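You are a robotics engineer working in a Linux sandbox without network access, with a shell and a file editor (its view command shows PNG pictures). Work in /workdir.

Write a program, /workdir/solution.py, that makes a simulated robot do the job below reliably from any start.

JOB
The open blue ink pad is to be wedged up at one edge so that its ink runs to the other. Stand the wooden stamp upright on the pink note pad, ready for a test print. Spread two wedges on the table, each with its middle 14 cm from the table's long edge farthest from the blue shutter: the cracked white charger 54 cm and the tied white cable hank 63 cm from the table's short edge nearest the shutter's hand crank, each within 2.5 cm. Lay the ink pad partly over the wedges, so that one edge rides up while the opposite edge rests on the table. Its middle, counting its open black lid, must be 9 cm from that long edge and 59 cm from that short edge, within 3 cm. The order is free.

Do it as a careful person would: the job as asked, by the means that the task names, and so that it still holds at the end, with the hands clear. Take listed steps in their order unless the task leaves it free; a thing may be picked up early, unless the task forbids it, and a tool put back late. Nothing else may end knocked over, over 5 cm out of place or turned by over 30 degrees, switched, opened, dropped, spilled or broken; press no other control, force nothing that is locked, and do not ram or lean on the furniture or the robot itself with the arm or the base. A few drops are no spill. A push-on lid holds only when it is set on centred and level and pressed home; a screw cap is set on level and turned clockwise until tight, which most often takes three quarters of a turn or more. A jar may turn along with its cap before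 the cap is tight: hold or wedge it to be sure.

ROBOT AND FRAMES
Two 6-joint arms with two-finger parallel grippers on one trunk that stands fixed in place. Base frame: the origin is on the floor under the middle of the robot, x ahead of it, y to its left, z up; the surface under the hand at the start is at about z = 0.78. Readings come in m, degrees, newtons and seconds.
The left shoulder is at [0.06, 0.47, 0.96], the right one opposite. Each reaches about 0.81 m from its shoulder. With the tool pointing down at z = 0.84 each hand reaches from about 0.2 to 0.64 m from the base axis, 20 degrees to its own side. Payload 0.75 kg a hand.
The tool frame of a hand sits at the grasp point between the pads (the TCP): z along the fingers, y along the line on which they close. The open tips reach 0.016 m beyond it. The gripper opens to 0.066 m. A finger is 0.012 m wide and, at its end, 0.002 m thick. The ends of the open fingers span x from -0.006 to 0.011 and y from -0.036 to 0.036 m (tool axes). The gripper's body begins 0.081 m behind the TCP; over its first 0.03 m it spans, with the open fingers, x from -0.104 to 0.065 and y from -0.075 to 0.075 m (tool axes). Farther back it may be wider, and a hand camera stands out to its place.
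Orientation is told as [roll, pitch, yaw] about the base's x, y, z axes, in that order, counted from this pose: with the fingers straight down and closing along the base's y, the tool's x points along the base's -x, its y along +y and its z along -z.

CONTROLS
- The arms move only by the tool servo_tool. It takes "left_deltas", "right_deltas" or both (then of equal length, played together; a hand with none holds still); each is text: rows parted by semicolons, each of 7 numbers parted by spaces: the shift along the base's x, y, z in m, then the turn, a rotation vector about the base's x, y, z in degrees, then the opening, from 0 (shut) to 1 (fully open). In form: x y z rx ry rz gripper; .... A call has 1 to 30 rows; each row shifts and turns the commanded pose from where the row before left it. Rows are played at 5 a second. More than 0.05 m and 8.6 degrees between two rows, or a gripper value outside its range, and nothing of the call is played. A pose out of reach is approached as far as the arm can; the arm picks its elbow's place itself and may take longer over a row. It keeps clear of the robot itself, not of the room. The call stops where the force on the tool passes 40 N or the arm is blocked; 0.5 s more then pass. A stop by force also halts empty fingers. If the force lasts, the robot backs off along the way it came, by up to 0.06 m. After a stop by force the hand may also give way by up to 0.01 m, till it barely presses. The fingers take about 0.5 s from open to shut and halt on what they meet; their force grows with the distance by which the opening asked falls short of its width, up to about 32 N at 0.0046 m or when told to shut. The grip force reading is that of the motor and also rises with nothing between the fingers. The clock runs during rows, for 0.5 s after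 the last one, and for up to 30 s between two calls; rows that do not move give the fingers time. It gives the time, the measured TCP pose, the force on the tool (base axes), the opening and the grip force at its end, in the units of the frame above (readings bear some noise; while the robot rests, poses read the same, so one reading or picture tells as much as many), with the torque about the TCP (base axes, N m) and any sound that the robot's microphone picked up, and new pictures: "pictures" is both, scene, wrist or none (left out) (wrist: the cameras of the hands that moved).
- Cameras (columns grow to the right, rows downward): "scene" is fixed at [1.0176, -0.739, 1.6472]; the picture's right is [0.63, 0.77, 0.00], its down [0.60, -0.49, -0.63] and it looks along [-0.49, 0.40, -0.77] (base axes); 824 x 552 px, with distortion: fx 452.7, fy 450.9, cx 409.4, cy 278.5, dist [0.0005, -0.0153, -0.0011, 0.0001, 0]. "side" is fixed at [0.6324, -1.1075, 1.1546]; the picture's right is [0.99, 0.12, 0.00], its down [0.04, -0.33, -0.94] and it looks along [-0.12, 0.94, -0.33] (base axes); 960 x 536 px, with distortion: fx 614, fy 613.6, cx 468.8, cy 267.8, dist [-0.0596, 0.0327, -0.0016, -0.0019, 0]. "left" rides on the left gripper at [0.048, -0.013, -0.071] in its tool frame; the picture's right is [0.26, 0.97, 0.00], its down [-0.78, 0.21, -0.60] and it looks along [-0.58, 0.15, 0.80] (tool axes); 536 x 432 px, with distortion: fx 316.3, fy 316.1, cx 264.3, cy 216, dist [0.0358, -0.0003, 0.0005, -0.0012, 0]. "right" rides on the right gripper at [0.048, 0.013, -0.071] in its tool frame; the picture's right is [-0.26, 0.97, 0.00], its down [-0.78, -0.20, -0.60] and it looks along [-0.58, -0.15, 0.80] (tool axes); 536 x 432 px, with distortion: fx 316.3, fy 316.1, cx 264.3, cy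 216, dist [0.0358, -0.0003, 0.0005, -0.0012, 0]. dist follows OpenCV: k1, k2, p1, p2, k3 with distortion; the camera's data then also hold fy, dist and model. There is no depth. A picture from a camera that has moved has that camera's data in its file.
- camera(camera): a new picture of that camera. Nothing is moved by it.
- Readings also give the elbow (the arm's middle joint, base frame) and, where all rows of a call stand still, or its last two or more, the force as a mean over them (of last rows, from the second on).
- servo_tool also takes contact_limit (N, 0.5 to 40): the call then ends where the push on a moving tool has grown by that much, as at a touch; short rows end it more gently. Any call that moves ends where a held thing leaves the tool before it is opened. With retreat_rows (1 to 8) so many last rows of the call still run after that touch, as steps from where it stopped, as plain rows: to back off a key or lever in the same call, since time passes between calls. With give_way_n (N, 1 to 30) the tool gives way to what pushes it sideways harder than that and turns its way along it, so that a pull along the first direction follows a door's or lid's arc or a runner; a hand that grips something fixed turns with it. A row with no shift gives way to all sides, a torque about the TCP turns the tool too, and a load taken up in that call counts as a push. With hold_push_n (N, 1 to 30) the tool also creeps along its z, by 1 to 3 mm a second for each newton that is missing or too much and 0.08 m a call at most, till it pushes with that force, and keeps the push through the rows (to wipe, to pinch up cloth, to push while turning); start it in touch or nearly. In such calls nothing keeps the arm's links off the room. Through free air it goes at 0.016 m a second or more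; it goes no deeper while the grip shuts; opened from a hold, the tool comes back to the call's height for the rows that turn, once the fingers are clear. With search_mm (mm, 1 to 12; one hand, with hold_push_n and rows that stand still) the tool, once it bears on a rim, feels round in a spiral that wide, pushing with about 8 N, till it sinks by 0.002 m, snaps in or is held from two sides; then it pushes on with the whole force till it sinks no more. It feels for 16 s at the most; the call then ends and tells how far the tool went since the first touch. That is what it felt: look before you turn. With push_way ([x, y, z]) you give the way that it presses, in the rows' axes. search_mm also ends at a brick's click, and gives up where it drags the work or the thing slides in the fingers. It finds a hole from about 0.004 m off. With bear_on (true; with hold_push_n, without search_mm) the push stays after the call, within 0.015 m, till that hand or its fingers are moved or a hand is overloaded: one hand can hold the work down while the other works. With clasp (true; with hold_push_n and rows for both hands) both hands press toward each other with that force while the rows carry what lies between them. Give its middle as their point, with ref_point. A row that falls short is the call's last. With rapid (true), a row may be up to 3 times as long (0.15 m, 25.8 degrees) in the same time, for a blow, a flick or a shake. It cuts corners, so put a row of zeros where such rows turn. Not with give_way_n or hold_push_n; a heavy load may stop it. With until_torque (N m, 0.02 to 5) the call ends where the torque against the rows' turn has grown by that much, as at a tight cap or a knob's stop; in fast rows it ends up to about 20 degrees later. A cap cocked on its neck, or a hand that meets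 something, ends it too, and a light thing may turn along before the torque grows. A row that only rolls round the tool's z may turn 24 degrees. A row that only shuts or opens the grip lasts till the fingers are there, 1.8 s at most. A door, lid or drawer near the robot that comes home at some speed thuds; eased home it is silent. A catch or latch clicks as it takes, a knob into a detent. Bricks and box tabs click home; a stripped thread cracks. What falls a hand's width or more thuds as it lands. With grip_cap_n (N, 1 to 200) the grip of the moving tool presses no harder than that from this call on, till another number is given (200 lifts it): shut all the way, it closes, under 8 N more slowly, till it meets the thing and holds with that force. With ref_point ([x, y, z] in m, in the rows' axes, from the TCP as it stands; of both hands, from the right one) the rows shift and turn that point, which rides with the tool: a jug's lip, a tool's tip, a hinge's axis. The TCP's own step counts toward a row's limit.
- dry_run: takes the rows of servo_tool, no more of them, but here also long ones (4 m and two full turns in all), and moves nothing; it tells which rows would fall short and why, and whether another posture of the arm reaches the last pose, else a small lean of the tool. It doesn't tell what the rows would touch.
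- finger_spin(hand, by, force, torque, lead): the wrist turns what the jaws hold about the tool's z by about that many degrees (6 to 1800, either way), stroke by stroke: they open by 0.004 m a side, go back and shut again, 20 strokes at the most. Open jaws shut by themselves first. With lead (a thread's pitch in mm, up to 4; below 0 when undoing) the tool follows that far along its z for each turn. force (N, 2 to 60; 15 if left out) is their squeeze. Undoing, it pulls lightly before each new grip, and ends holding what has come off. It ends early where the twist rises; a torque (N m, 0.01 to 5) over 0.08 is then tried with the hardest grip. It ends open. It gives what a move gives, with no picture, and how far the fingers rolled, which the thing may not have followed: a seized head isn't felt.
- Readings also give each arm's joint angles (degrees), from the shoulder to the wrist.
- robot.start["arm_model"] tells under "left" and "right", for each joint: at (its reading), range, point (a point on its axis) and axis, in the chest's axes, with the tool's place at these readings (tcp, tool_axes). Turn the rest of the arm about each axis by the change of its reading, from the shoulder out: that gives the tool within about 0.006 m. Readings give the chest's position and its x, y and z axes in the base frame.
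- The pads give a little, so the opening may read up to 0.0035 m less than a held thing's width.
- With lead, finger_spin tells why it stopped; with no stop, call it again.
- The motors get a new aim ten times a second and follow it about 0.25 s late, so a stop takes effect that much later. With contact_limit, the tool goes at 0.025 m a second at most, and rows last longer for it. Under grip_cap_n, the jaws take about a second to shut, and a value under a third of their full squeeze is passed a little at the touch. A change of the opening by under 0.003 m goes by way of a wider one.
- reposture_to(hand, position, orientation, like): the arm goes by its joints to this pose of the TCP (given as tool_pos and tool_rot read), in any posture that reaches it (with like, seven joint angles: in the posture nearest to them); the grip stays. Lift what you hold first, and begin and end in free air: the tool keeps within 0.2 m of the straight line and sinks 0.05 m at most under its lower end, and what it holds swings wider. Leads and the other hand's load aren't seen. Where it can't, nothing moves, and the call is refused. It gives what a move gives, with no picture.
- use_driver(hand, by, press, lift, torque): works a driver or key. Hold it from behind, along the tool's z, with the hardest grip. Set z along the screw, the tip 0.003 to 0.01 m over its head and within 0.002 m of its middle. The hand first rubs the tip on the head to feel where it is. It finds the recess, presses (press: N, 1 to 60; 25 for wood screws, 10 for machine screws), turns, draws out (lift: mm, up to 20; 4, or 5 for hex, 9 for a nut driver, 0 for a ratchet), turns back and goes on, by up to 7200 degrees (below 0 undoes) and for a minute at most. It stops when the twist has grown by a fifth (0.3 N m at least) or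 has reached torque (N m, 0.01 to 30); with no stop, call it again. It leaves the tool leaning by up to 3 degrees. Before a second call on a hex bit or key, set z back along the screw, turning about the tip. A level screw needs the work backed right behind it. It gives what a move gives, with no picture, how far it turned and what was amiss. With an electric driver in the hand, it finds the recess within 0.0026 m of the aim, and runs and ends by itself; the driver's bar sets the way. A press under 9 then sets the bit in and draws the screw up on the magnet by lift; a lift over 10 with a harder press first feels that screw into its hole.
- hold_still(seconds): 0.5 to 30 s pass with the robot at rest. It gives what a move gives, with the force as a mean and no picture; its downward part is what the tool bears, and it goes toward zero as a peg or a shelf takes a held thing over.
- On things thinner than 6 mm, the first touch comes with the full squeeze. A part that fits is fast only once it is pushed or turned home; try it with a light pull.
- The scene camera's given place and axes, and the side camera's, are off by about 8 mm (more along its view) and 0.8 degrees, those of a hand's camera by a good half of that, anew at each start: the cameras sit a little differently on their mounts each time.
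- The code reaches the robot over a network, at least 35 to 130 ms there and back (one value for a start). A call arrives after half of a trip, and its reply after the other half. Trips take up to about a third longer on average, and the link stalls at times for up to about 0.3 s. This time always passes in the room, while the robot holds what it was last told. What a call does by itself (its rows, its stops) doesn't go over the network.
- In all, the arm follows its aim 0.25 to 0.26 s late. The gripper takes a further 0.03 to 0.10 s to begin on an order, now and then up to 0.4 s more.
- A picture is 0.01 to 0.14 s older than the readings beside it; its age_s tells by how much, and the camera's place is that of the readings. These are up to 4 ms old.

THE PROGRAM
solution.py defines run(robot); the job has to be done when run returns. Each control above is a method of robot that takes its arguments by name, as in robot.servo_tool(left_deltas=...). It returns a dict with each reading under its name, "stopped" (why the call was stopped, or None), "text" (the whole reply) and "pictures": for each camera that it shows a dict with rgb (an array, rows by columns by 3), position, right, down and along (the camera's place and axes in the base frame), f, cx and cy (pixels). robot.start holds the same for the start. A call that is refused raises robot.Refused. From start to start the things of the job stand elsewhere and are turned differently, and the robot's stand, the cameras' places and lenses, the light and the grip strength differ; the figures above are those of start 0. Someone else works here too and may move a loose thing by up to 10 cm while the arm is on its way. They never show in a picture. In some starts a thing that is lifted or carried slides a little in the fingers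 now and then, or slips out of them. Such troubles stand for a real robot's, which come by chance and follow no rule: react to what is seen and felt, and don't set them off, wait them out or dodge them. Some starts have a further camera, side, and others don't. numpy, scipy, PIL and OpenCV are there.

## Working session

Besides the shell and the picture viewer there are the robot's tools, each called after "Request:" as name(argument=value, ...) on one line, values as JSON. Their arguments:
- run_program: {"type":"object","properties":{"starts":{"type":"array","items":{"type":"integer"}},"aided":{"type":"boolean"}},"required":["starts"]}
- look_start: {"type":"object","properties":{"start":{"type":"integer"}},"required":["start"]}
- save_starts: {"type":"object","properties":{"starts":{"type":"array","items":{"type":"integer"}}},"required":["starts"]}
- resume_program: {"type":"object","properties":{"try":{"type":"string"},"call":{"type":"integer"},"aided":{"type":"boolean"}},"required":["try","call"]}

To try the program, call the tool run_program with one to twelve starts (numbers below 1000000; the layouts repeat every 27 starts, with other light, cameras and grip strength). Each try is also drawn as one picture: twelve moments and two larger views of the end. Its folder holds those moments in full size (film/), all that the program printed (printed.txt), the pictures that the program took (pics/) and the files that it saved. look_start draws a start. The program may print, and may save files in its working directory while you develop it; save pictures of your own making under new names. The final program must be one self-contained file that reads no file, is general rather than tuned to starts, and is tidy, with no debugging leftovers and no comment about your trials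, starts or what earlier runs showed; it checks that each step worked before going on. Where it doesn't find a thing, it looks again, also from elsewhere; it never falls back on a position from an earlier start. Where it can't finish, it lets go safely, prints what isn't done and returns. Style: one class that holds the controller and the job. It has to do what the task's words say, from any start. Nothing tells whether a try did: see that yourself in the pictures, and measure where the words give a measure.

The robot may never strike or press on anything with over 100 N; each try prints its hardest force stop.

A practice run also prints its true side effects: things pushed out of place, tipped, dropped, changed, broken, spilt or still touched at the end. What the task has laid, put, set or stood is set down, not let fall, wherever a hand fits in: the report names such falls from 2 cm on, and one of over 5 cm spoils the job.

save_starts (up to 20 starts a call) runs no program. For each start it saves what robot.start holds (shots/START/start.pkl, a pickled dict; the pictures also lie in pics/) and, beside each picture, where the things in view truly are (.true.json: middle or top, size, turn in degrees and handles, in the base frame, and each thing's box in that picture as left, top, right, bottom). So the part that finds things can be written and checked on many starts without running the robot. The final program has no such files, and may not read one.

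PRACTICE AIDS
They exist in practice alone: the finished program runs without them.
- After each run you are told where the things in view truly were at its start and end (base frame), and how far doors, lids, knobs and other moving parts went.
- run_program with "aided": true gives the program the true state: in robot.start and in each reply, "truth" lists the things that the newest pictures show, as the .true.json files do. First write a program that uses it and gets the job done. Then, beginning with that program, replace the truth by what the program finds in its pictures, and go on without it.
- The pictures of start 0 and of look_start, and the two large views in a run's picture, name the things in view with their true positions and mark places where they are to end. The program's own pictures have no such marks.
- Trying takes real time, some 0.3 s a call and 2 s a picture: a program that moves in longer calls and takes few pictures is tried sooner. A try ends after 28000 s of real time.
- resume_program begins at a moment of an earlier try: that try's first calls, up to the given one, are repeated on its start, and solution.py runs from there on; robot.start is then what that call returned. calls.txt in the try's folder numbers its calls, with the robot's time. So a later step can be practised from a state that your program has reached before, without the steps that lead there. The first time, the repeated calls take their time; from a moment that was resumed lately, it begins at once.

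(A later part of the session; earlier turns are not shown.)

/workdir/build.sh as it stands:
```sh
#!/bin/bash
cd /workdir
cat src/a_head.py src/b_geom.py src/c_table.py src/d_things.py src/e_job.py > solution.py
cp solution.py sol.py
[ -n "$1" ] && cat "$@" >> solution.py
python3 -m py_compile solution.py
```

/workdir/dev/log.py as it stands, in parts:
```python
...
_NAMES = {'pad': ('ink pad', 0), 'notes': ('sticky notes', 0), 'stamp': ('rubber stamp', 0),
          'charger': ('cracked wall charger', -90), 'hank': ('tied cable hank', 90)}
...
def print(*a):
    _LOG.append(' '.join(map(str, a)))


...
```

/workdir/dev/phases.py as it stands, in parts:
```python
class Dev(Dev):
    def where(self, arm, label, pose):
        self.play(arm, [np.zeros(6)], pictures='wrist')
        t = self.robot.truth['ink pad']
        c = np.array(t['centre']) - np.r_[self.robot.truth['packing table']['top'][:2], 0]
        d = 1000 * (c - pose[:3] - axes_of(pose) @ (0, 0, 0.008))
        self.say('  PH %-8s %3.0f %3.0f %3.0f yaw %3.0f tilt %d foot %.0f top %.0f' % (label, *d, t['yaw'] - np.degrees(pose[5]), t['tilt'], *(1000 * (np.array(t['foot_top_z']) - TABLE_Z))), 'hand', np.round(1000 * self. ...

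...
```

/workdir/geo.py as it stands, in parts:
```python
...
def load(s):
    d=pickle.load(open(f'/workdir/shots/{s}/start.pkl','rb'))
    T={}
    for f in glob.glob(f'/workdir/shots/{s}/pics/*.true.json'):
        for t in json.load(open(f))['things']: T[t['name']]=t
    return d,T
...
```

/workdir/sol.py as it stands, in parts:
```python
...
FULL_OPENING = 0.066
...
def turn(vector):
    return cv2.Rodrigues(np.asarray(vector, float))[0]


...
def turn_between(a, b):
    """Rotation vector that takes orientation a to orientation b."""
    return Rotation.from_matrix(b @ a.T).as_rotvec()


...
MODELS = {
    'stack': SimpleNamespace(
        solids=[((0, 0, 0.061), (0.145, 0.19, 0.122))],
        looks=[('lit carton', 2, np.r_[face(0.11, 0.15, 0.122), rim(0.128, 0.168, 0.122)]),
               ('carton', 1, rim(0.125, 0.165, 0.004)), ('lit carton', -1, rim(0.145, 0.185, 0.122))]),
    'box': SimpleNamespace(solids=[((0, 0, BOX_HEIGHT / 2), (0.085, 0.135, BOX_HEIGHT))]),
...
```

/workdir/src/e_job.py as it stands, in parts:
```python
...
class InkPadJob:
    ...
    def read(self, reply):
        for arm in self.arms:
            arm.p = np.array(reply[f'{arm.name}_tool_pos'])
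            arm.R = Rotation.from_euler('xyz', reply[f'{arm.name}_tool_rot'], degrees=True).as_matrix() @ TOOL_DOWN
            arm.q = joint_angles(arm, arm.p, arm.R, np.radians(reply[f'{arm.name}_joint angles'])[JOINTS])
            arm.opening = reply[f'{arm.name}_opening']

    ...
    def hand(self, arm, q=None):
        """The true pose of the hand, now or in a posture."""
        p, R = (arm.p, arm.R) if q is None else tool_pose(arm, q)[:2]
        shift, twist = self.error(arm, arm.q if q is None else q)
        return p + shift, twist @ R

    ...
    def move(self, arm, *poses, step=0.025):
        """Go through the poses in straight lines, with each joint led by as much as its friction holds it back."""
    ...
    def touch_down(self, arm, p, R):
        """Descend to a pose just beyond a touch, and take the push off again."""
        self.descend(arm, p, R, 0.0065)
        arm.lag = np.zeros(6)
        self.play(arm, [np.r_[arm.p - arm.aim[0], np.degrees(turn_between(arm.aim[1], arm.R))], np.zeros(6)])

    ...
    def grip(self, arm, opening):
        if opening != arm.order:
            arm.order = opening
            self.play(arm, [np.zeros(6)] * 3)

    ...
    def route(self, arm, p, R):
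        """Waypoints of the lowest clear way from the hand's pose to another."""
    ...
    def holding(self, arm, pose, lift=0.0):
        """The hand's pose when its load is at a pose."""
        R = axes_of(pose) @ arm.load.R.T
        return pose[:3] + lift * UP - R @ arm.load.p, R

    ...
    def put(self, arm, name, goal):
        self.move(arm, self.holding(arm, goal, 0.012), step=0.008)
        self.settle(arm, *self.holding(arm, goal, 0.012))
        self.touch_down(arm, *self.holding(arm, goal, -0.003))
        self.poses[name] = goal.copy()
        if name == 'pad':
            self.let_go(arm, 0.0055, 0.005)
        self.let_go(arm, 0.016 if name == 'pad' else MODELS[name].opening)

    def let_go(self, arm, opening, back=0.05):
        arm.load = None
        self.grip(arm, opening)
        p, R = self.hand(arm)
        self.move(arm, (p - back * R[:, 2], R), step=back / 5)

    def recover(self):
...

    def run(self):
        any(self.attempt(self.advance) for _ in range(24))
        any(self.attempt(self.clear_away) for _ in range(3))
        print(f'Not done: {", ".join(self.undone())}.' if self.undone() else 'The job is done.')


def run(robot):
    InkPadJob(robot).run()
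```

Request:
run_program(starts=[18,5,1], aided=true)

```text
start 18: the program ran to its end; ended at 497 s after 225 calls; force stops 1, the hardest at 40 N; side effects: none; picture: runs/020_start18/film.png
truly, at the start (base frame, m): rubber stamp middle [0.555, -0.351, 0.819], turned -124.0 degrees; sticky notes middle [0.402, -0.332, 0.785], turned -28.0 degrees; cracked wall charger middle [0.652, -0.152, 0.793], turned -142.0 degrees; packing table top [0.63, -0.05, 0.78], turned -90.0 degrees; tied cable hank middle [0.511, 0.081, 0.788], turned -90.0 degrees; ink pad middle [0.45, 0.258, 0.849], turned 0.0 degrees; flap of the unsealed speaker box middle [0.45, 0.193, 0.812], turned to 0.0 degrees (shut 0.0, open 70.0); unsealed speaker box middle [0.45, 0.258, 0.811], turned 0.0 degrees; curled stray label middle [0.588, -0.022, 0.78], turned 115.0 degrees; curled stray label end middle [0.594, -0.019, 0.784], turned to -64.0 degrees (shut 0.0, open 90.0); seal label middle [0.657, -0.332, 0.899], turned 94.0 degrees; seal end of the sealed speaker box marked f middle [0.661, -0.332, 0.903], turned to 90.0 degrees (shut 0.0, open 90.0); label sheet middle [0.656, 0.025, 0.78], turned -83.0 degrees; flap of the sealed speaker box marked f middle [0.658, -0.331, 0.874], turned to -0.0 degrees (shut 0.0, open 70.0); seal end of the loosely sealed speaker box middle [0.657, -0.421, 0.907], turned to 22.0 degrees (shut 0.0, open 90.0); seal label middle [0.655, -0.421, 0.899], turned 95.0 degrees
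truly, at the end (base frame, m): rubber stamp middle [0.402, -0.333, 0.829], turned -118.0 degrees; sticky notes middle [0.402, -0.332, 0.785], turned -28.0 degrees; cracked wall charger middle [0.395, 0.025, 0.793], turned -83.0 degrees; packing table top [0.63, -0.05, 0.78], turned -90.0 degrees; tied cable hank middle [0.385, -0.073, 0.788], turned -84.0 degrees; ink pad middle [0.334, -0.028, 0.801], turned 8.0 degrees; unsealed speaker box middle [0.45, 0.258, 0.811], turned 0.0 degrees; flap of the unsealed speaker box middle [0.45, 0.192, 0.812], turned to 0.0 degrees (shut 0.0, open 70.0)
truly, parts that move: flap of the unsealed speaker box turns from 0 (shut) to 70 (open) degrees: 0 at the start, 0 to 0 on the way, 0 at the end; curled stray label end turns from 0 (shut) to 90 (open) degrees: -64 at the start, -64 to -64 on the way, -64 at the end; seal end of the sealed speaker box marked f turns from 0 (shut) to 90 (open) degrees: 90 at the start, 90 to 90 on the way, 90 at the end; flap of the sealed speaker box marked f turns from 0 (shut) to 70 (open) degrees: -0 at the start, -0 to -0 on the way, -0 at the end; seal end of the loosely sealed speaker box turns from 0 (shut) to 90 (open) degrees: 22 at the start, 22 to 22 on the way, 22 at the end; flap of the loosely sealed speaker box turns from 0 (shut) to 70 (open) degrees: -0 at the start, -0 to -0 on the way, -0 at the end; flap of the sealed speaker box marked d turns from 0 (shut) to 70 (open) degrees: 0 at the start, 0 to 0 on the way, 0 at the end; second strip of backing paper turns from 0 (shut) to 100 (open) degrees: -4 at the start, -4 to -4 on the way, -4 at the end
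g again, because the right arm stopped: stopped in row 10 (right hand): the held thing left the tool; the commanded pose is now the measured one
  [34] STOP stopped in row 11 (right hand): the held thing left the tool; the commanded pose is now the measured one
Looking again, because the right arm stopped: stopped in row 11 (right hand): the held thing left the tool; the commanded pose is now the measured one
  [86] STOP stopped in row 3 (left hand): the force on the tool passed its limit at 40 N (the readings are from after the stop); the commanded pose is
Looking again, because the left arm stopped: stopped in row 3 (left hand): the force on the tool passed its limit at 40 N (the readings are from after
The job is done.
The job is done.
The job is done.
cpu 120 s, robot 494 s, calls 224
SCORE charger 5,5 z13 t0 y-173 | hank -5,-3 z8 t0 y6 | stamp 0,-1 z49 t0 y-118 | pad -6,2 z21 t14 y8

start 5: the program ran to its end; ended at 327 s after 146 calls; force stops 0; side effects: none; picture: runs/020_start5/film.png
truly, at the start (base frame, m): rubber stamp middle [0.504, -0.237, 0.819], turned -100.0 degrees; sticky notes middle [0.454, -0.097, 0.785], turned -173.0 degrees; cracked wall charger middle [0.571, -0.027, 0.793], turned -60.0 degrees; packing table top [0.68, 0.05, 0.78], turned -90.0 degrees; tied cable hank middle [0.568, -0.09, 0.788], turned -90.0 degrees; ink pad middle [0.5, 0.34, 0.849], turned 0.0 degrees; flap of the unsealed speaker box middle [0.5, 0.275, 0.812], turned to 0.0 degrees (shut 0.0, open 70.0); unsealed speaker box middle [0.5, 0.34, 0.811], turned 0.0 degrees; seal label middle [0.707, -0.232, 0.899], turned 94.0 degrees; seal end of the sealed speaker box marked f middle [0.711, -0.232, 0.903], turned to 90.0 degrees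 (shut 0.0, open 90.0); flap of the sealed speaker box marked f middle [0.708, -0.231, 0.874], turned to -0.0 degrees (shut 0.0, open 70.0); seal label middle [0.707, -0.229, 0.837], turned 97.0 degrees; seal end of the loosely sealed speaker box middle [0.707, -0.321, 0.907], turned to 22.0 degrees (shut 0.0, open 90.0); seal label middle [0.705, -0.321, 0.899], turned 95.0 degrees; flap of the sealed speaker box marked d middle [0.709, -0.23, 0.812], turned to 0.0 degrees (shut 0.0, open 70.0); flap of the loosely sealed speaker box middle [0.707, -0.322, 0.874], turned to -0.0 degrees (shut 0.0, open 70.0)
truly, at the end (base frame, m): rubber stamp middle [0.451, -0.098, 0.829], turned -82.0 degrees; sticky notes middle [0.454, -0.097, 0.785], turned -173.0 degrees; cracked wall charger middle [0.448, 0.123, 0.793], turned -2.0 degrees; packing table top [0.68, 0.05, 0.78], turned -90.0 degrees; tied cable hank middle [0.431, 0.029, 0.788], turned -85.0 degrees; ink pad middle [0.386, 0.072, 0.803], turned 6.0 degrees; unsealed speaker box middle [0.5, 0.34, 0.811], turned 0.0 degrees; flap of the unsealed speaker box middle [0.5, 0.275, 0.812], turned to 0.0 degrees (shut 0.0, open 70.0)
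truly, parts that move: flap of the unsealed speaker box turns from 0 (shut) to 70 (open) degrees: 0 at the start, 0 to 0 on the way, 0 at the end; seal end of the sealed speaker box marked f turns from 0 (shut) to 90 (open) degrees: 90 at the start, 90 to 90 on the way, 90 at the end; flap of the sealed speaker box marked f turns from 0 (shut) to 70 (open) degrees: -0 at the start, -0 to -0 on the way, -0 at the end; seal end of the loosely sealed speaker box turns from 0 (shut) to 90 (open) degrees: 22 at the start, 22 to 22 on the way, 22 at the end; flap of the sealed speaker box marked d turns from 0 (shut) to 70 (open) degrees: 0 at the start, 0 to 0 on the way, 0 at the end; flap of the loosely sealed speaker box turns from 0 (shut) to 70 (open) degrees: -0 at the start, -0 to -0 on the way, -0 at the end; second strip of backing paper turns from 0 (shut) to 100 (open) degrees: -4 at the start, -4 to -4 on the way, -4 at the end; end of the label in the tenth column of the first  turns from 0 (shut) to 90 (open) degrees: -0 at the start, -0 to -0 on the way, -0 at the end
The job is done.
The job is done.
cpu 78 s, robot 324 s, calls 145
SCORE charger 8,3 z13 t0 y-92 | hank -9,-1 z8 t0 y5 | stamp -3,-1 z49 t0 y-82 | pad -4,2 z23 t15 y6

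start 1: the program ran to its end; ended at 352 s after 156 calls; force stops 0; side effects: none; picture: runs/020_start1/film.png
truly, at the start (base frame, m): rubber stamp middle [0.609, -0.251, 0.819], turned 65.0 degrees; sticky notes middle [0.456, -0.285, 0.785], turned -46.0 degrees; cracked wall charger middle [0.536, -0.142, 0.793], turned -115.0 degrees; packing table top [0.68, 0.0, 0.78], turned -90.0 degrees; tied cable hank middle [0.587, 0.055, 0.788], turned -90.0 degrees; ink pad middle [0.5, 0.238, 0.849], turned 0.0 degrees; flap of the unsealed speaker box middle [0.5, 0.173, 0.812], turned to 0.0 degrees (shut 0.0, open 70.0); unsealed speaker box middle [0.5, 0.238, 0.811], turned 0.0 degrees; curled stray label middle [0.638, 0.028, 0.78], turned 115.0 degrees; curled stray label end middle [0.644, 0.031, 0.784], turned to -64.0 degrees (shut 0.0, open 90.0); label sheet middle [0.706, 0.075, 0.78], turned -83.0 degrees
truly, at the end (base frame, m): rubber stamp middle [0.459, -0.286, 0.829], turned 47.0 degrees; sticky notes middle [0.456, -0.285, 0.785], turned -46.0 degrees; cracked wall charger middle [0.45, 0.073, 0.793], turned -77.0 degrees; packing table top [0.68, 0.0, 0.78], turned -90.0 degrees; tied cable hank middle [0.434, -0.019, 0.788], turned -85.0 degrees; ink pad middle [0.391, 0.023, 0.802], turned 4.0 degrees; unsealed speaker box middle [0.5, 0.238, 0.811], turned 0.0 degrees
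truly, parts that move: flap of the unsealed speaker box turns from 0 (shut) to 70 (open) degrees: 0 at the start, 0 to 0 on the way, -0 at the end; curled stray label end turns from 0 (shut) to 90 (open) degrees: -64 at the start, -64 to -64 on the way, -64 at the end; second strip of backing paper turns from 0 (shut) to 100 (open) degrees: -4 at the start, -4 to -4 on the way, -4 at the end; end of the label in the tenth column of the first  turns from 0 (shut) to 90 (open) degrees: -0 at the start, -0 to -0 on the way, -0 at the end; end of the label in the ninth column of the first  turns from 0 (shut) to 90 (open) degrees: -0 at the start, -0 to -0 on the way, -0 at the end; end of the label in the eighth column of the first turns from 0 (shut) to 90 (open) degrees: -0 at the start, -0 to -0 on the way, -0 at the end; end of the label in the sixth column of the first  turns from 0 (shut) to 90 (open) degrees: -0 at the start, -0 to -0 on the way, -0 at the end; seal end of the sealed speaker box marked f turns from 0 (shut) to 90 (open) degrees: 90 at the start, 90 to 90 on the way, 90 at the end
Looking again, because the charger has moved.
The job is done.
The job is done.
cpu 90 s, robot 348 s, calls 155
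SCORE charger 10,3 z13 t0 y-167 | hank -6,1 z8 t0 y5 | stamp 3,-1 z49 t0 y47 | pad 1,3 z22 t15 y4
```

```bash
cd /workdir && sed -n 1,62p runs/020_start18/log.txt | cut -c1-200; for s in 18 5 1; do echo == $s; grep -n "pick pad\|PH" runs/020_start$s/log.txt | cut -c1-160; done
```

```text
[4 7s] survey pad -182 307 69 r0 p0 y1 | err -2 -1 -0 y1 tilt0; notes -229 -285 5 r0 p0 y151 | err -1 -3 -0 y179 tilt0; stamp -76 -301 39 r0 p0 y59 | err -1 0 -0 y-177 tilt0; charger 21 -103 13 r0 p0 
[8 26s]   spot hand charger 0.91/0.91 20 -103 13 r0 p0 y127 | err -2 -1 -0 y-1 tilt0 loc 0.93
[8 26s] pick charger right skew 0 lean 26 roll 0 [ 25.  60.  43.  11.  53. -17.]
[10 32s]   spot hand charger 0.90/0.91 20 -103 13 r0 p0 y126 | err -2 -1 -0 y-2 tilt0 loc 0.85
[12 37s]   descend empty x1 from [-13. -11.  29.] err [ 2. -0. -2.] [-0.6 -0.3 -0. ] F [-28.1, -14.1, 1.5]
[14 40s]     move right [  23. -114.  829.] err [ -3.  -2. -14.] [-0.4  1.1  0. ] q [ 25.  60.  42.  10.  55. -15.] want [ 25.  59.  41.   9.  55. -14.] F [-2.5, -0.3, -8.7] o 0.0512
[14 40s]   held 0.0512
  [15] STOP stopped in row 10 (right hand): the held thing left the tool; the commanded pose is now the measured one
Looking again, because the right arm stopped: stopped in row 10 (right hand): the held thing left the tool; the commanded pose is now the measured one.
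[15 43s]   let go from 0.0000 F [-18.4, -12.0, -0.6]
[18 52s]     move right [-407. -277. 1020.] err [ 3.  3. 23.] [-0.6 -2.2  0.5] q [ 40. -27. 119.   2.  87.  13.] want [ 38. -27. 123.   4.  84.  12.] F [10.6, 7.4, 4.7] o 0.0149
[20 53s]   spot scene charger 0.92/0.92 -36 -67 13 r0 p0 y142 | err -0 -0 -0 y1 tilt0 
[21 62s]     move right [-113. -161.  936.] err [ -2.  -0. -18.] [-0.7  1.7  0.3] q [28. 39. 59.  5. 85. -0.] want [28. 37. 58.  4. 85.  0.] F [-6.4, -3.9, -0.8] o 0.0659
[22 63s]   spot hand charger 0.81/0.87 -38 -68 13 r0 p0 y141 | err -2 -1 -0 y-0 tilt0 loc 0.90
[22 63s] survey pad -182 307 69 r0 p0 y1 | err -2 -1 -0 y1 tilt0; stamp -76 -301 39 r0 p0 y59 | err -1 0 -0 y-177 tilt0; charger -38 -68 13 r0 p0 y141 | err -2 -1 -0 y-0 tilt0; hank -120 128 8 r0 p0 y
[26 75s]   spot hand charger 0.93/0.93 -38 -68 13 r0 p0 y140 | err -2 -1 -0 y-1 tilt0 loc 0.93
[26 75s] pick charger right skew 0 lean 16 roll 15 [32. 57. 48.  2. 58. 73.]
[28 82s]   spot hand charger 0.77/0.79 -37 -68 13 r0 p0 y140 | err -1 -1 -0 y-1 tilt0 loc 0.85
[31 88s]   descend empty x1 from [-9. -5. 33.] err [1. 1. 1.] [-0.2 -0.4 -0.3] F [-24.9, -16.2, 2.4]
[33 91s]   held 0.0479
  [34] STOP stopped in row 11 (right hand): the held thing left the tool; the commanded pose is now the measured one
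Looking again, because the right arm stopped: stopped in row 11 (right hand): the held thing left the tool; the commanded pose is now the measured one.
[34 94s]   let go from 0.0003 F [-13.1, -15.2, -1.3]
[37 103s]     move right [-407. -277. 1020.] err [ 2. -1. 20.] [ 1.7 -0.   0. ] q [ 37. -27. 120.   5.  87.  11.] want [ 39. -27. 123.   4.  84.  13.] F [8.9, 8.9, 3.4] o 0.0152
[39 104s]   spot scene charger 0.92/0.92 -94 -22 13 r0 p0 y148 | err -1 -1 -0 y1 tilt0 
[40 113s]     move right [-138. -120.  936.] err [  0.   3. -17.] [-1.   1.3 -0.1] q [33. 39. 57.  4. 86.  1.] want [33. 37. 58.  4. 85.  0.] F [-0.2, -1.6, 1.7] o 0.0661
[41 114s]   spot hand charger 0.64/0.83 -96 -23 13 r0 p0 y146 | err -3 -2 -0 y-1 tilt0 loc 0.91
[41 114s] survey pad -182 307 69 r0 p0 y1 | err -2 -1 -0 y1 tilt0; stamp -76 -301 39 r0 p0 y59 | err -1 0 -0 y-177 tilt0; charger -96 -23 13 r0 p0 y146 | err -3 -2 -0 y-1 tilt0; hank -120 128 8 r0 p0 
[45 126s]   spot hand charger 0.95/0.95 -95 -23 13 r0 p0 y146 | err -2 -2 -0 y-1 tilt0 loc 0.93
[45 126s] pick charger right skew 0 lean 15 roll 7 [41. 59. 42. -8. 68. 78.]
[47 134s]   spot hand charger 0.59/0.62 -95 -23 13 r0 p0 y145 | err -2 -2 -0 y-2 tilt0 loc 0.82
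[49 139s]   descend empty x1 from [-9.  1. 35.] err [-1. -4. -3.] [-0.5  0.2 -0.1] F [-23.2, -21.3, 2.7]
[51 142s]   held 0.0465
[52 145s]     move right [-229.   70.  821.] err [ -5.  -4. -16.] [-0.7  1.   0. ] q [56. 49. 62. -2. 56. 53.] want [56. 49. 60. -3. 58. 53.] F [11.6, 15.7, -1.5] o 0.0465
[53 146s] put charger -240 70 13 r0 p0 y-174 
[58 153s]   descend charger x2 from [-1. -1. 14.] err [1. 2. 4.] [ 0.5 -0.6  0.1] F [1.1, -1.1, 5.6]
[59 154s]   let go from 0.0463 F [-7.4, -11.5, -3.5]
[63 162s]   spot hand charger 0.96/0.96 -240 72 13 r0 p0 y-174 | err -1 -1 -0 y0 tilt0 loc 0.93
[64 168s]     move right [-407. -277. 1020.] err [ 3. -0. 19.] [ 0.5 -2.  -0. ] q [ 39. -28. 120.   3.  86.  13.] want [ 39. -27. 123.   4.  84.  13.] F [8.6, 8.1, 4.2] o 0.0660
[65 168s] survey pad -182 307 69 r0 p0 y1 | err -2 -1 -0 y1 tilt0; stamp -76 -301 39 r0 p0 y59 | err -1 0 -0 y-177 tilt0; hank -120 128 8 r0 p0 y-180 | err -1 -3 -0 y-180 tilt0 undone ['hank', 'stamp'
[66 178s]     move left [-319.   59.  910.] err [ -3.  -3. -16.] [ 1.2  0.9 -0.3] q [61. 41. 59.  0. 81.  2.] want [61. 39. 60. -0. 81.  2.] F [5.7, -10.6, 4.3] o 0.0662
[69 184s]   spot hand hank 0.79/0.79 -118 129 8 r0 p0 y-179 | err 1 -2 -0 y-179 tilt0 loc 0.94
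[69 184s] pick hank left skew 0 lean 10 roll 7 [  41.   52.   57.    2.   60. -140.]
[71 193s]   spot hand hank 0.72/0.76 -120 129 8 r0 p0 y179 | err -1 -2 -0 y179 tilt0 loc 0.95
[76 203s]   descend empty x2 from [-3.  4. 35.] err [-2.  2.  0.] [-0.   0.5  0.1] F [-11.6, 12.3, 3.2]
[78 206s]   held 0.0180
[80 211s] put hank -249 -21 8 r0 p0 y-174 
[82 215s]   descend hank x1 from [ 0.  1. 15.] err [ 2. -2.  6.] [-0.5 -0.1  0.2] F [0.3, 0.2, 7.7]
[83 216s]   let go from 0.0174 F [-16.3, 29.8, 0.1]
  [86] STOP stopped in row 3 (left hand): the force on the tool passed its limit at 40 N (the readings are from after the stop); the commanded pose is now the measured one
Looking again, because the left arm stopped: stopped in row 3 (left hand): the force on the tool passed its limit at 40 N (the readings are from after the stop); the commanded pose is now the measured
[86 221s]   let go from 0.0658 F [-10.3, 16.7, -1.4]
[88 229s]     move left [-407.  381. 1020.] err [ 1. -4. 23.] [3.1 0.7 0.5] q [ 45. -25. 118.  -4.  88.  20.] want [ 43. -27. 124.  -2.  82.  17.] F [7.3, -9.4, 4.5] o 0.0658
[89 229s] survey pad -182 307 69 r0 p0 y1 | err -2 -1 -0 y1 tilt0; stamp -76 -301 39 r0 p0 y59 | err -1 0 -0 y-177 tilt0 undone ['stamp', 'pad']
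[91 237s]   spot hand notes 1.00/1.00 -228 -284 5 r0 p0 y151 | err -0 -2 -0 y179 tilt0 loc 0.89
[93 242s]   spot hand stamp 0.95/0.96 -75 -303 39 r0 p0 y51 | err -0 -2 -0 y175 tilt0 loc 0.96
[93 242s] pick stamp right skew 0 lean 0 roll 0 [ 12.  40.  73.   4.  68. -10.]
[95 248s]   spot hand stamp 0.97/0.98 -76 -303 39 r0 p0 y55 | err -1 -2 -0 y179 tilt0 loc 0.96
[99 255s]   descend empty x1 from [-1.  0. 35.] err [1. 1. 1.] [ 0.4 -0.3 -0.3] F [3.0, 1.1, 5.8]
[101 258s]   held 0.0262
[103 262s]   spot hand notes 0.35/0.74 -228 -284 5 r0 p0 y151 | err 0 -2 -0 y179 tilt0 loc 0.84
[103 262s] put stamp -228 -284 49 r0 p0 y61 
== 18
71:[118 296s] pick pad left skew 0 lean 0 roll 0 [ 25.  31.  83.  -3.  64. -65.]
74:[126 313s]   PH touch      3   1   0 yaw  -2 tilt 0 foot 61 top 77 hand [-125.6  324.9  861.8] o 0.0360
75:[128 316s]   PH shut       4  -2   0 yaw   0 tilt 0 foot 61 top 77 hand [-125.4  324.7  862. ] o 0.0021
77:[130 318s]   PH lifted     1  -2  -1 yaw   0 tilt 1 foot 71 top 89 hand [-126.   325.2  873.8] o 0.0021
79:[136 330s]   PH in hand    1  -3  -1 yaw   1 tilt 18 foot 6 top 60 hand [-245.3   45.9  842.1] o 0.0021
81:[140 334s]   PH down      -0  -2   1 yaw   1 tilt 16 foot 0 top 49 hand [-246.5   46.6  831.6] o 0.0021
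83:[143 338s]   PH eased     -0  -2  -0 yaw   1 tilt 16 foot 0 top 46 hand [-249.1   47.1  832.3] o 0.0060
85:[146 343s]   PH away      -0  -2  -0 yaw   1 tilt 16 foot 0 top 46 hand [-262.4   45.1  879.8] o 0.0162
94:[155 369s] pick pad right skew 0 lean 16 roll -16 [ 59.  46.  64. -11.  61. -34.]
97:[164 386s]   PH touch      2   3   0 yaw   2 tilt 16 foot 0 top 45 hand [-244.2   48.2  829.7] o 0.0361
98:[166 388s]   PH shut       3   4   0 yaw  -0 tilt 16 foot 0 top 46 hand [-244.3   48.3  829.7] o 0.0020
100:[168 390s]   PH lifted     1   5  -1 yaw  -1 tilt 16 foot 7 top 56 hand [-244.9   46.   838.3] o 0.0020
102:[174 400s]   PH in hand    1   5  -1 yaw  -0 tilt 19 foot 6 top 61 hand [-244.7   56.   843.6] o 0.0020
104:[177 404s]   PH down       0   1   2 yaw  -1 tilt 16 foot 0 top 50 hand [-247.5   50.2  832.6] o 0.0020
106:[180 408s]   PH eased     -1   1  -1 yaw  -2 tilt 15 foot 0 top 45 hand [-247.8   47.3  838.9] o 0.0062
108:[183 412s]   PH away      -1   1  -1 yaw  -2 tilt 15 foot 0 top 45 hand [-261.    46.8  880.5] o 0.0161
117:[192 440s] pick pad left skew 0 lean 15 roll 15 [ 62.  49.  60. -18.  66. -15.]
120:[199 454s]   PH touch      1  -0  -0 yaw   0 tilt 15 foot 0 top 44 hand [-248.6   48.   827.8] o 0.0356
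121:[201 457s]   PH shut      -1  -2  -0 yaw   0 tilt 15 foot 0 top 43 hand [-248.7   47.2  827.2] o 0.0019
123:[203 459s]   PH lifted     2  -2  -3 yaw   1 tilt 16 foot 7 top 56 hand [-251.    49.9  838.7] o 0.0019
125:[209 468s]   PH in hand    2  -1  -3 yaw   0 tilt 18 foot 8 top 59 hand [-243.5   42.4  842.8] o 0.0019
127:[213 473s]   PH down      -1  -2  -1 yaw  -0 tilt 15 foot 0 top 44 hand [-246.8   44.3  828. ] o 0.0019
129:[216 477s]   PH eased     -5  -2  -2 yaw   2 tilt 14 foot 0 top 43 hand [-252.2   47.2  827. ] o 0.0062
131:[219 481s]   PH away      -5  -2  -2 yaw   2 tilt 14 foot 0 top 43 hand [-263.3   44.   874.6] o 0.0162
== 5
41:[78 198s] pick pad left skew 0 lean 0 roll 0 [ 12.  37.  73.   1.  71. -76.]
44:[85 215s]   PH touch      4  -1  -1 yaw  -2 tilt 0 foot 60 top 76 hand [-128.8  308.2  861. ] o 0.0359
45:[87 217s]   PH shut       2  -2   0 yaw   0 tilt 0 foot 61 top 77 hand [-128.4  308.2  861.1] o 0.0022
47:[89 220s]   PH lifted     2  -2   1 yaw  -1 tilt 1 foot 70 top 89 hand [-130.8  308.4  871.2] o 0.0021
49:[94 230s]   PH in hand    2  -2  -2 yaw  -0 tilt 19 foot 8 top 58 hand [-246.6   46.9  842.3] o 0.0021
51:[98 235s]   PH down       0  -3  -0 yaw  -0 tilt 16 foot 0 top 46 hand [-247.5   45.   829.6] o 0.0021
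53:[101 240s]   PH eased     -3  -3  -0 yaw  -1 tilt 15 foot 0 top 45 hand [-251.3   45.8  828.6] o 0.0062
55:[104 244s]   PH away      -5  -4  -1 yaw  -0 tilt 14 foot 0 top 45 hand [-264.4   43.9  875.3] o 0.0161
63:[113 270s] pick pad left skew 0 lean 15 roll 14 [ 49.  39.  78. -14.  57. -25.]
66:[121 285s]   PH touch      3  -2  -0 yaw  -1 tilt 15 foot 0 top 45 hand [-250.3   42.5  828.6] o 0.0357
67:[123 288s]   PH shut       4  -3  -0 yaw  -0 tilt 15 foot 0 top 45 hand [-250.1   42.1  828.9] o 0.0022
69:[125 290s]   PH lifted     2  -3   1 yaw   1 tilt 15 foot 8 top 55 hand [-251.6   43.4  838.1] o 0.0022
71:[130 298s]   PH in hand    1  -3   0 yaw   0 tilt 17 foot 10 top 59 hand [-246.3   41.9  843.1] o 0.0022
73:[134 304s]   PH down       0  -3  -0 yaw  -0 tilt 16 foot 0 top 46 hand [-246.1   43.3  830.3] o 0.0022
75:[137 308s]   PH eased     -2  -2  -0 yaw   1 tilt 15 foot 0 top 46 hand [-249.7   44.8  829. ] o 0.0058
77:[140 313s]   PH away      -2  -2  -0 yaw   1 tilt 15 foot 0 top 45 hand [-261.8   43.2  876.1] o 0.0162
== 1
47:[87 223s] pick pad left skew 0 lean 0 roll 0 [ 23.  44.  61.   3.  77. -68.]
50:[95 240s]   PH touch     -0  -2   0 yaw   1 tilt 0 foot 61 top 77 hand [-123.9  253.5  863. ] o 0.0363
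51:[97 242s]   PH shut       2  -1   0 yaw  -0 tilt 0 foot 61 top 77 hand [-123.7  253.1  863.2] o 0.0023
53:[99 244s]   PH lifted     1  -1  -1 yaw   0 tilt 1 foot 68 top 88 hand [-125.2  253.5  873.2] o 0.0023
55:[105 256s]   PH in hand   -1  -1  -3 yaw   0 tilt 20 foot 6 top 58 hand [-239.5   38.8  844. ] o 0.0023
57:[108 260s]   PH down      -1  -0   1 yaw  -0 tilt 17 foot 0 top 48 hand [-240.8   40.6  833.7] o 0.0023
59:[111 264s]   PH eased     -1  -0  -0 yaw  -3 tilt 14 foot 0 top 47 hand [-244.3   41.8  836.7] o 0.0061
61:[114 268s]   PH away      -1  -0  -0 yaw  -3 tilt 14 foot 0 top 47 hand [-257.2   39.   884.7] o 0.0162
68:[123 294s] pick pad left skew 0 lean 15 roll 15 [ 51.  47.  62. -10.  64. -35.]
71:[131 308s]   PH touch      1  -2   0 yaw  -1 tilt 14 foot 0 top 47 hand [-237.2   38.2  831. ] o 0.0361
72:[133 310s]   PH shut       3  -4   1 yaw   1 tilt 15 foot 0 top 47 hand [-237.    37.7  831.4] o 0.0022
74:[135 313s]   PH lifted     1  -4   0 yaw   1 tilt 16 foot 6 top 57 hand [-238.5   38.7  840.8] o 0.0022
76:[140 322s]   PH in hand    2  -4  -1 yaw   1 tilt 19 foot 8 top 60 hand [-239.3   39.1  845.6] o 0.0022
78:[144 326s]   PH down      -2  -2   1 yaw   1 tilt 16 foot 0 top 49 hand [-240.9   41.1  833.3] o 0.0022
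80:[147 331s]   PH eased     -3  -1  -1 yaw   2 tilt 15 foot 0 top 45 hand [-244.3   41.3  831.8] o 0.0060
82:[150 335s]   PH away      -3  -1  -1 yaw   2 tilt 15 foot 0 top 45 hand [-257.3   39.9  878.6] o 0.0161
```

```bash
cd /workdir && grep -l "left the tool" runs/*/log.txt; grep -h -B3 "STOP.*left the tool" runs/01[3-9]*/log.txt | cut -c1-170 | tail -30; grep -c "force on the tool passed" runs/01[3-9]*/log.txt runs/02*/log.txt | grep -v ":0"; sed -n 80,90p runs/020_start18/calls.txt
```

```text
runs/017_start22/log.txt
runs/019_start18/log.txt
runs/020_start18/log.txt
[32 87s] pick hank right skew 0 lean 10 roll 7 [48. 56. 49. -2. 66. 53.]
[34 93s]   spot hand hank 0.77/0.79 -116 -76 8 r0 p0 y179 | err 1 -0 -0 y179 tilt0 loc 0.88
[40 104s]   held 0.0185
  [41] STOP stopped in row 2 (right hand): the held thing left the tool; the commanded pose is now the measured one
--
[122 283s]   descend empty x1 from [-6. -2. 21.] err [1. 0. 3.] [ 0.  -0.4 -0.2] F [-12.3, -17.2, 6.4]
[125 286s]     move right [-246.   49.  848.] err [ -1.  -4. -15.] [-1.8  0.4 -0. ] q [ 58.  45.  65. -10.  63. -33.] want [ 58.  44.  65. -10.  63. -33.] F [-1.2, -1.3, 
[125 286s]   held 0.0021
  [126] STOP stopped in row 7 (right hand): the held thing left the tool; the commanded pose is now the measured one
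--
[135 308s]   spot hand pad 0.30/0.72 -293 17 22 r0 p-15 y8 | err -2 -2 1 y-1 tilt14 loc 0.88
[140 317s]   descend empty x1 from [-6. -2. 22.] err [-1. -1.  3.] [ 0.1 -0.4 -0.6] F [-7.4, -9.7, 8.9]
[143 321s]   held 0.0034
  [144] STOP stopped in row 2 (right hand): the held thing left the tool; the commanded pose is now the measured one
runs/020_start18/log.txt:2
80 211.2 s servo_tool
81 213.4 s servo_tool
82 215.2 s servo_tool
83 216.2 s servo_tool
84 217.6 s servo_tool
85 219.6 s servo_tool
86 220.6 s servo_tool
87 222.7 s servo_tool
88 229.1 s servo_tool
89 229.2 s camera
90 236.2 s servo_tool
```

```bash
cd /workdir && python3 - <<'E'
s=open('src/e_job.py').read()
s=s.replace("""        self.touch_down(arm, *self.holding(arm, goal, -0.003))
        self.poses[name] = goal.copy()
        if name == 'pad':
            self.let_go(arm, 0.0055, 0.005)
        self.let_go(arm, 0.016 if name == 'pad' else MODELS[name].opening)

    def let_go(self, arm, opening, back=0.05):
        arm.load = None
        self.grip(arm, opening)
        p, R = self.hand(arm)
        self.move(arm, (p - back * R[:, 2], R), step=back / 5)
""","""        self.touch_down(arm, *self.holding(arm, goal, 0.0 if name == 'pad' else -0.003))
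        self.poses[name] = goal.copy()
        self.let_go(arm, 0.016 if name == 'pad' else MODELS[name].opening)

    def let_go(self, arm, opening):
        arm.load = None
        self.grip(arm, opening)
        p, R = self.hand(arm)
        self.move(arm, (p - 0.05 * R[:, 2], R), step=0.01)
""")
open('src/e_job.py','w').write(s)
s=open('dev/phases.py').read()
s=s.replace("self.holding(arm, goal, -0.003))","self.holding(arm, goal, 0.0))").replace("""        self.let_go(arm, 0.0055, 0.005)
        self.where(arm, 'eased', goal)
""","""        arm.load = None
        self.grip(arm, 0.016)
        self.where(arm, 'open', goal)
""")
s=s[:s.index("    def run(self):")]
open('dev/phases.py','w').write(s)
E
cat > dev/drop.py <<'E'


class Dev(Dev):
    """Lets things go on the way, to practise the recovery."""
    DROPS = None

    def travel(self, arm, p, R):
        if self.DROPS is None:
            self.DROPS = dict(PLAN[len(open('/workdir/dev/count.txt').read()) % len(PLAN)]) if False else dict(PLAN[int(1e4 * abs(self.robot.start['left_tool_pos'][0])) % len(PLAN)])
            print('plan', self.DROPS)
        name = arm.load and arm.load.name
        if name not in self.DROPS:
            return super().travel(arm, p, R)
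        share, lean = self.DROPS.pop(name)
        way = self.route(arm, p, R)
        a, b = way[0], way[-2]
        mid = a[0] + share * (b[0] - a[0]), turn(share * turn_between(a[1], b[1])) @ a[1]
        self.move(arm, a, mid)
        if lean:
            self.move(arm, (mid[0], turn(lean * (mid[1] @ arm.load.R)[:, 0]) @ mid[1]))
        self.grip(arm, 0.03 if name == 'pad' else FULL_OPENING)
        self.robot.camera(camera='scene')
        t = self.robot.truth[_NAMES[name][0]]
        print('DROPPED', name, share, np.round(1000 * (np.array(t['centre']) - self.centre)), 'tilt', t['tilt'], 'yaw', t['yaw'])
        arm.load = None
        raise RuntimeError('forced drop')


PLAN = [dict(pad=(0.15, 0), stamp=(0.4, 0.6)), dict(pad=(0.3, 0), stamp=(0.2, -0.6)), dict(pad=(0.45, 0), stamp=(0.7, 0.6)),
        dict(pad=(0.6, 0), stamp=(0.5, -0.6)), dict(pad=(0.8, 0), stamp=(0.9, 0.6))]
E
sed -i "s/dict(PLAN\[len(open('\/workdir\/dev\/count.txt').read()) % len(PLAN)\]) if False else //" dev/drop.py
./build.sh dev/log.py dev/phases.py dev/drop.py
```

```text
(no output)
```

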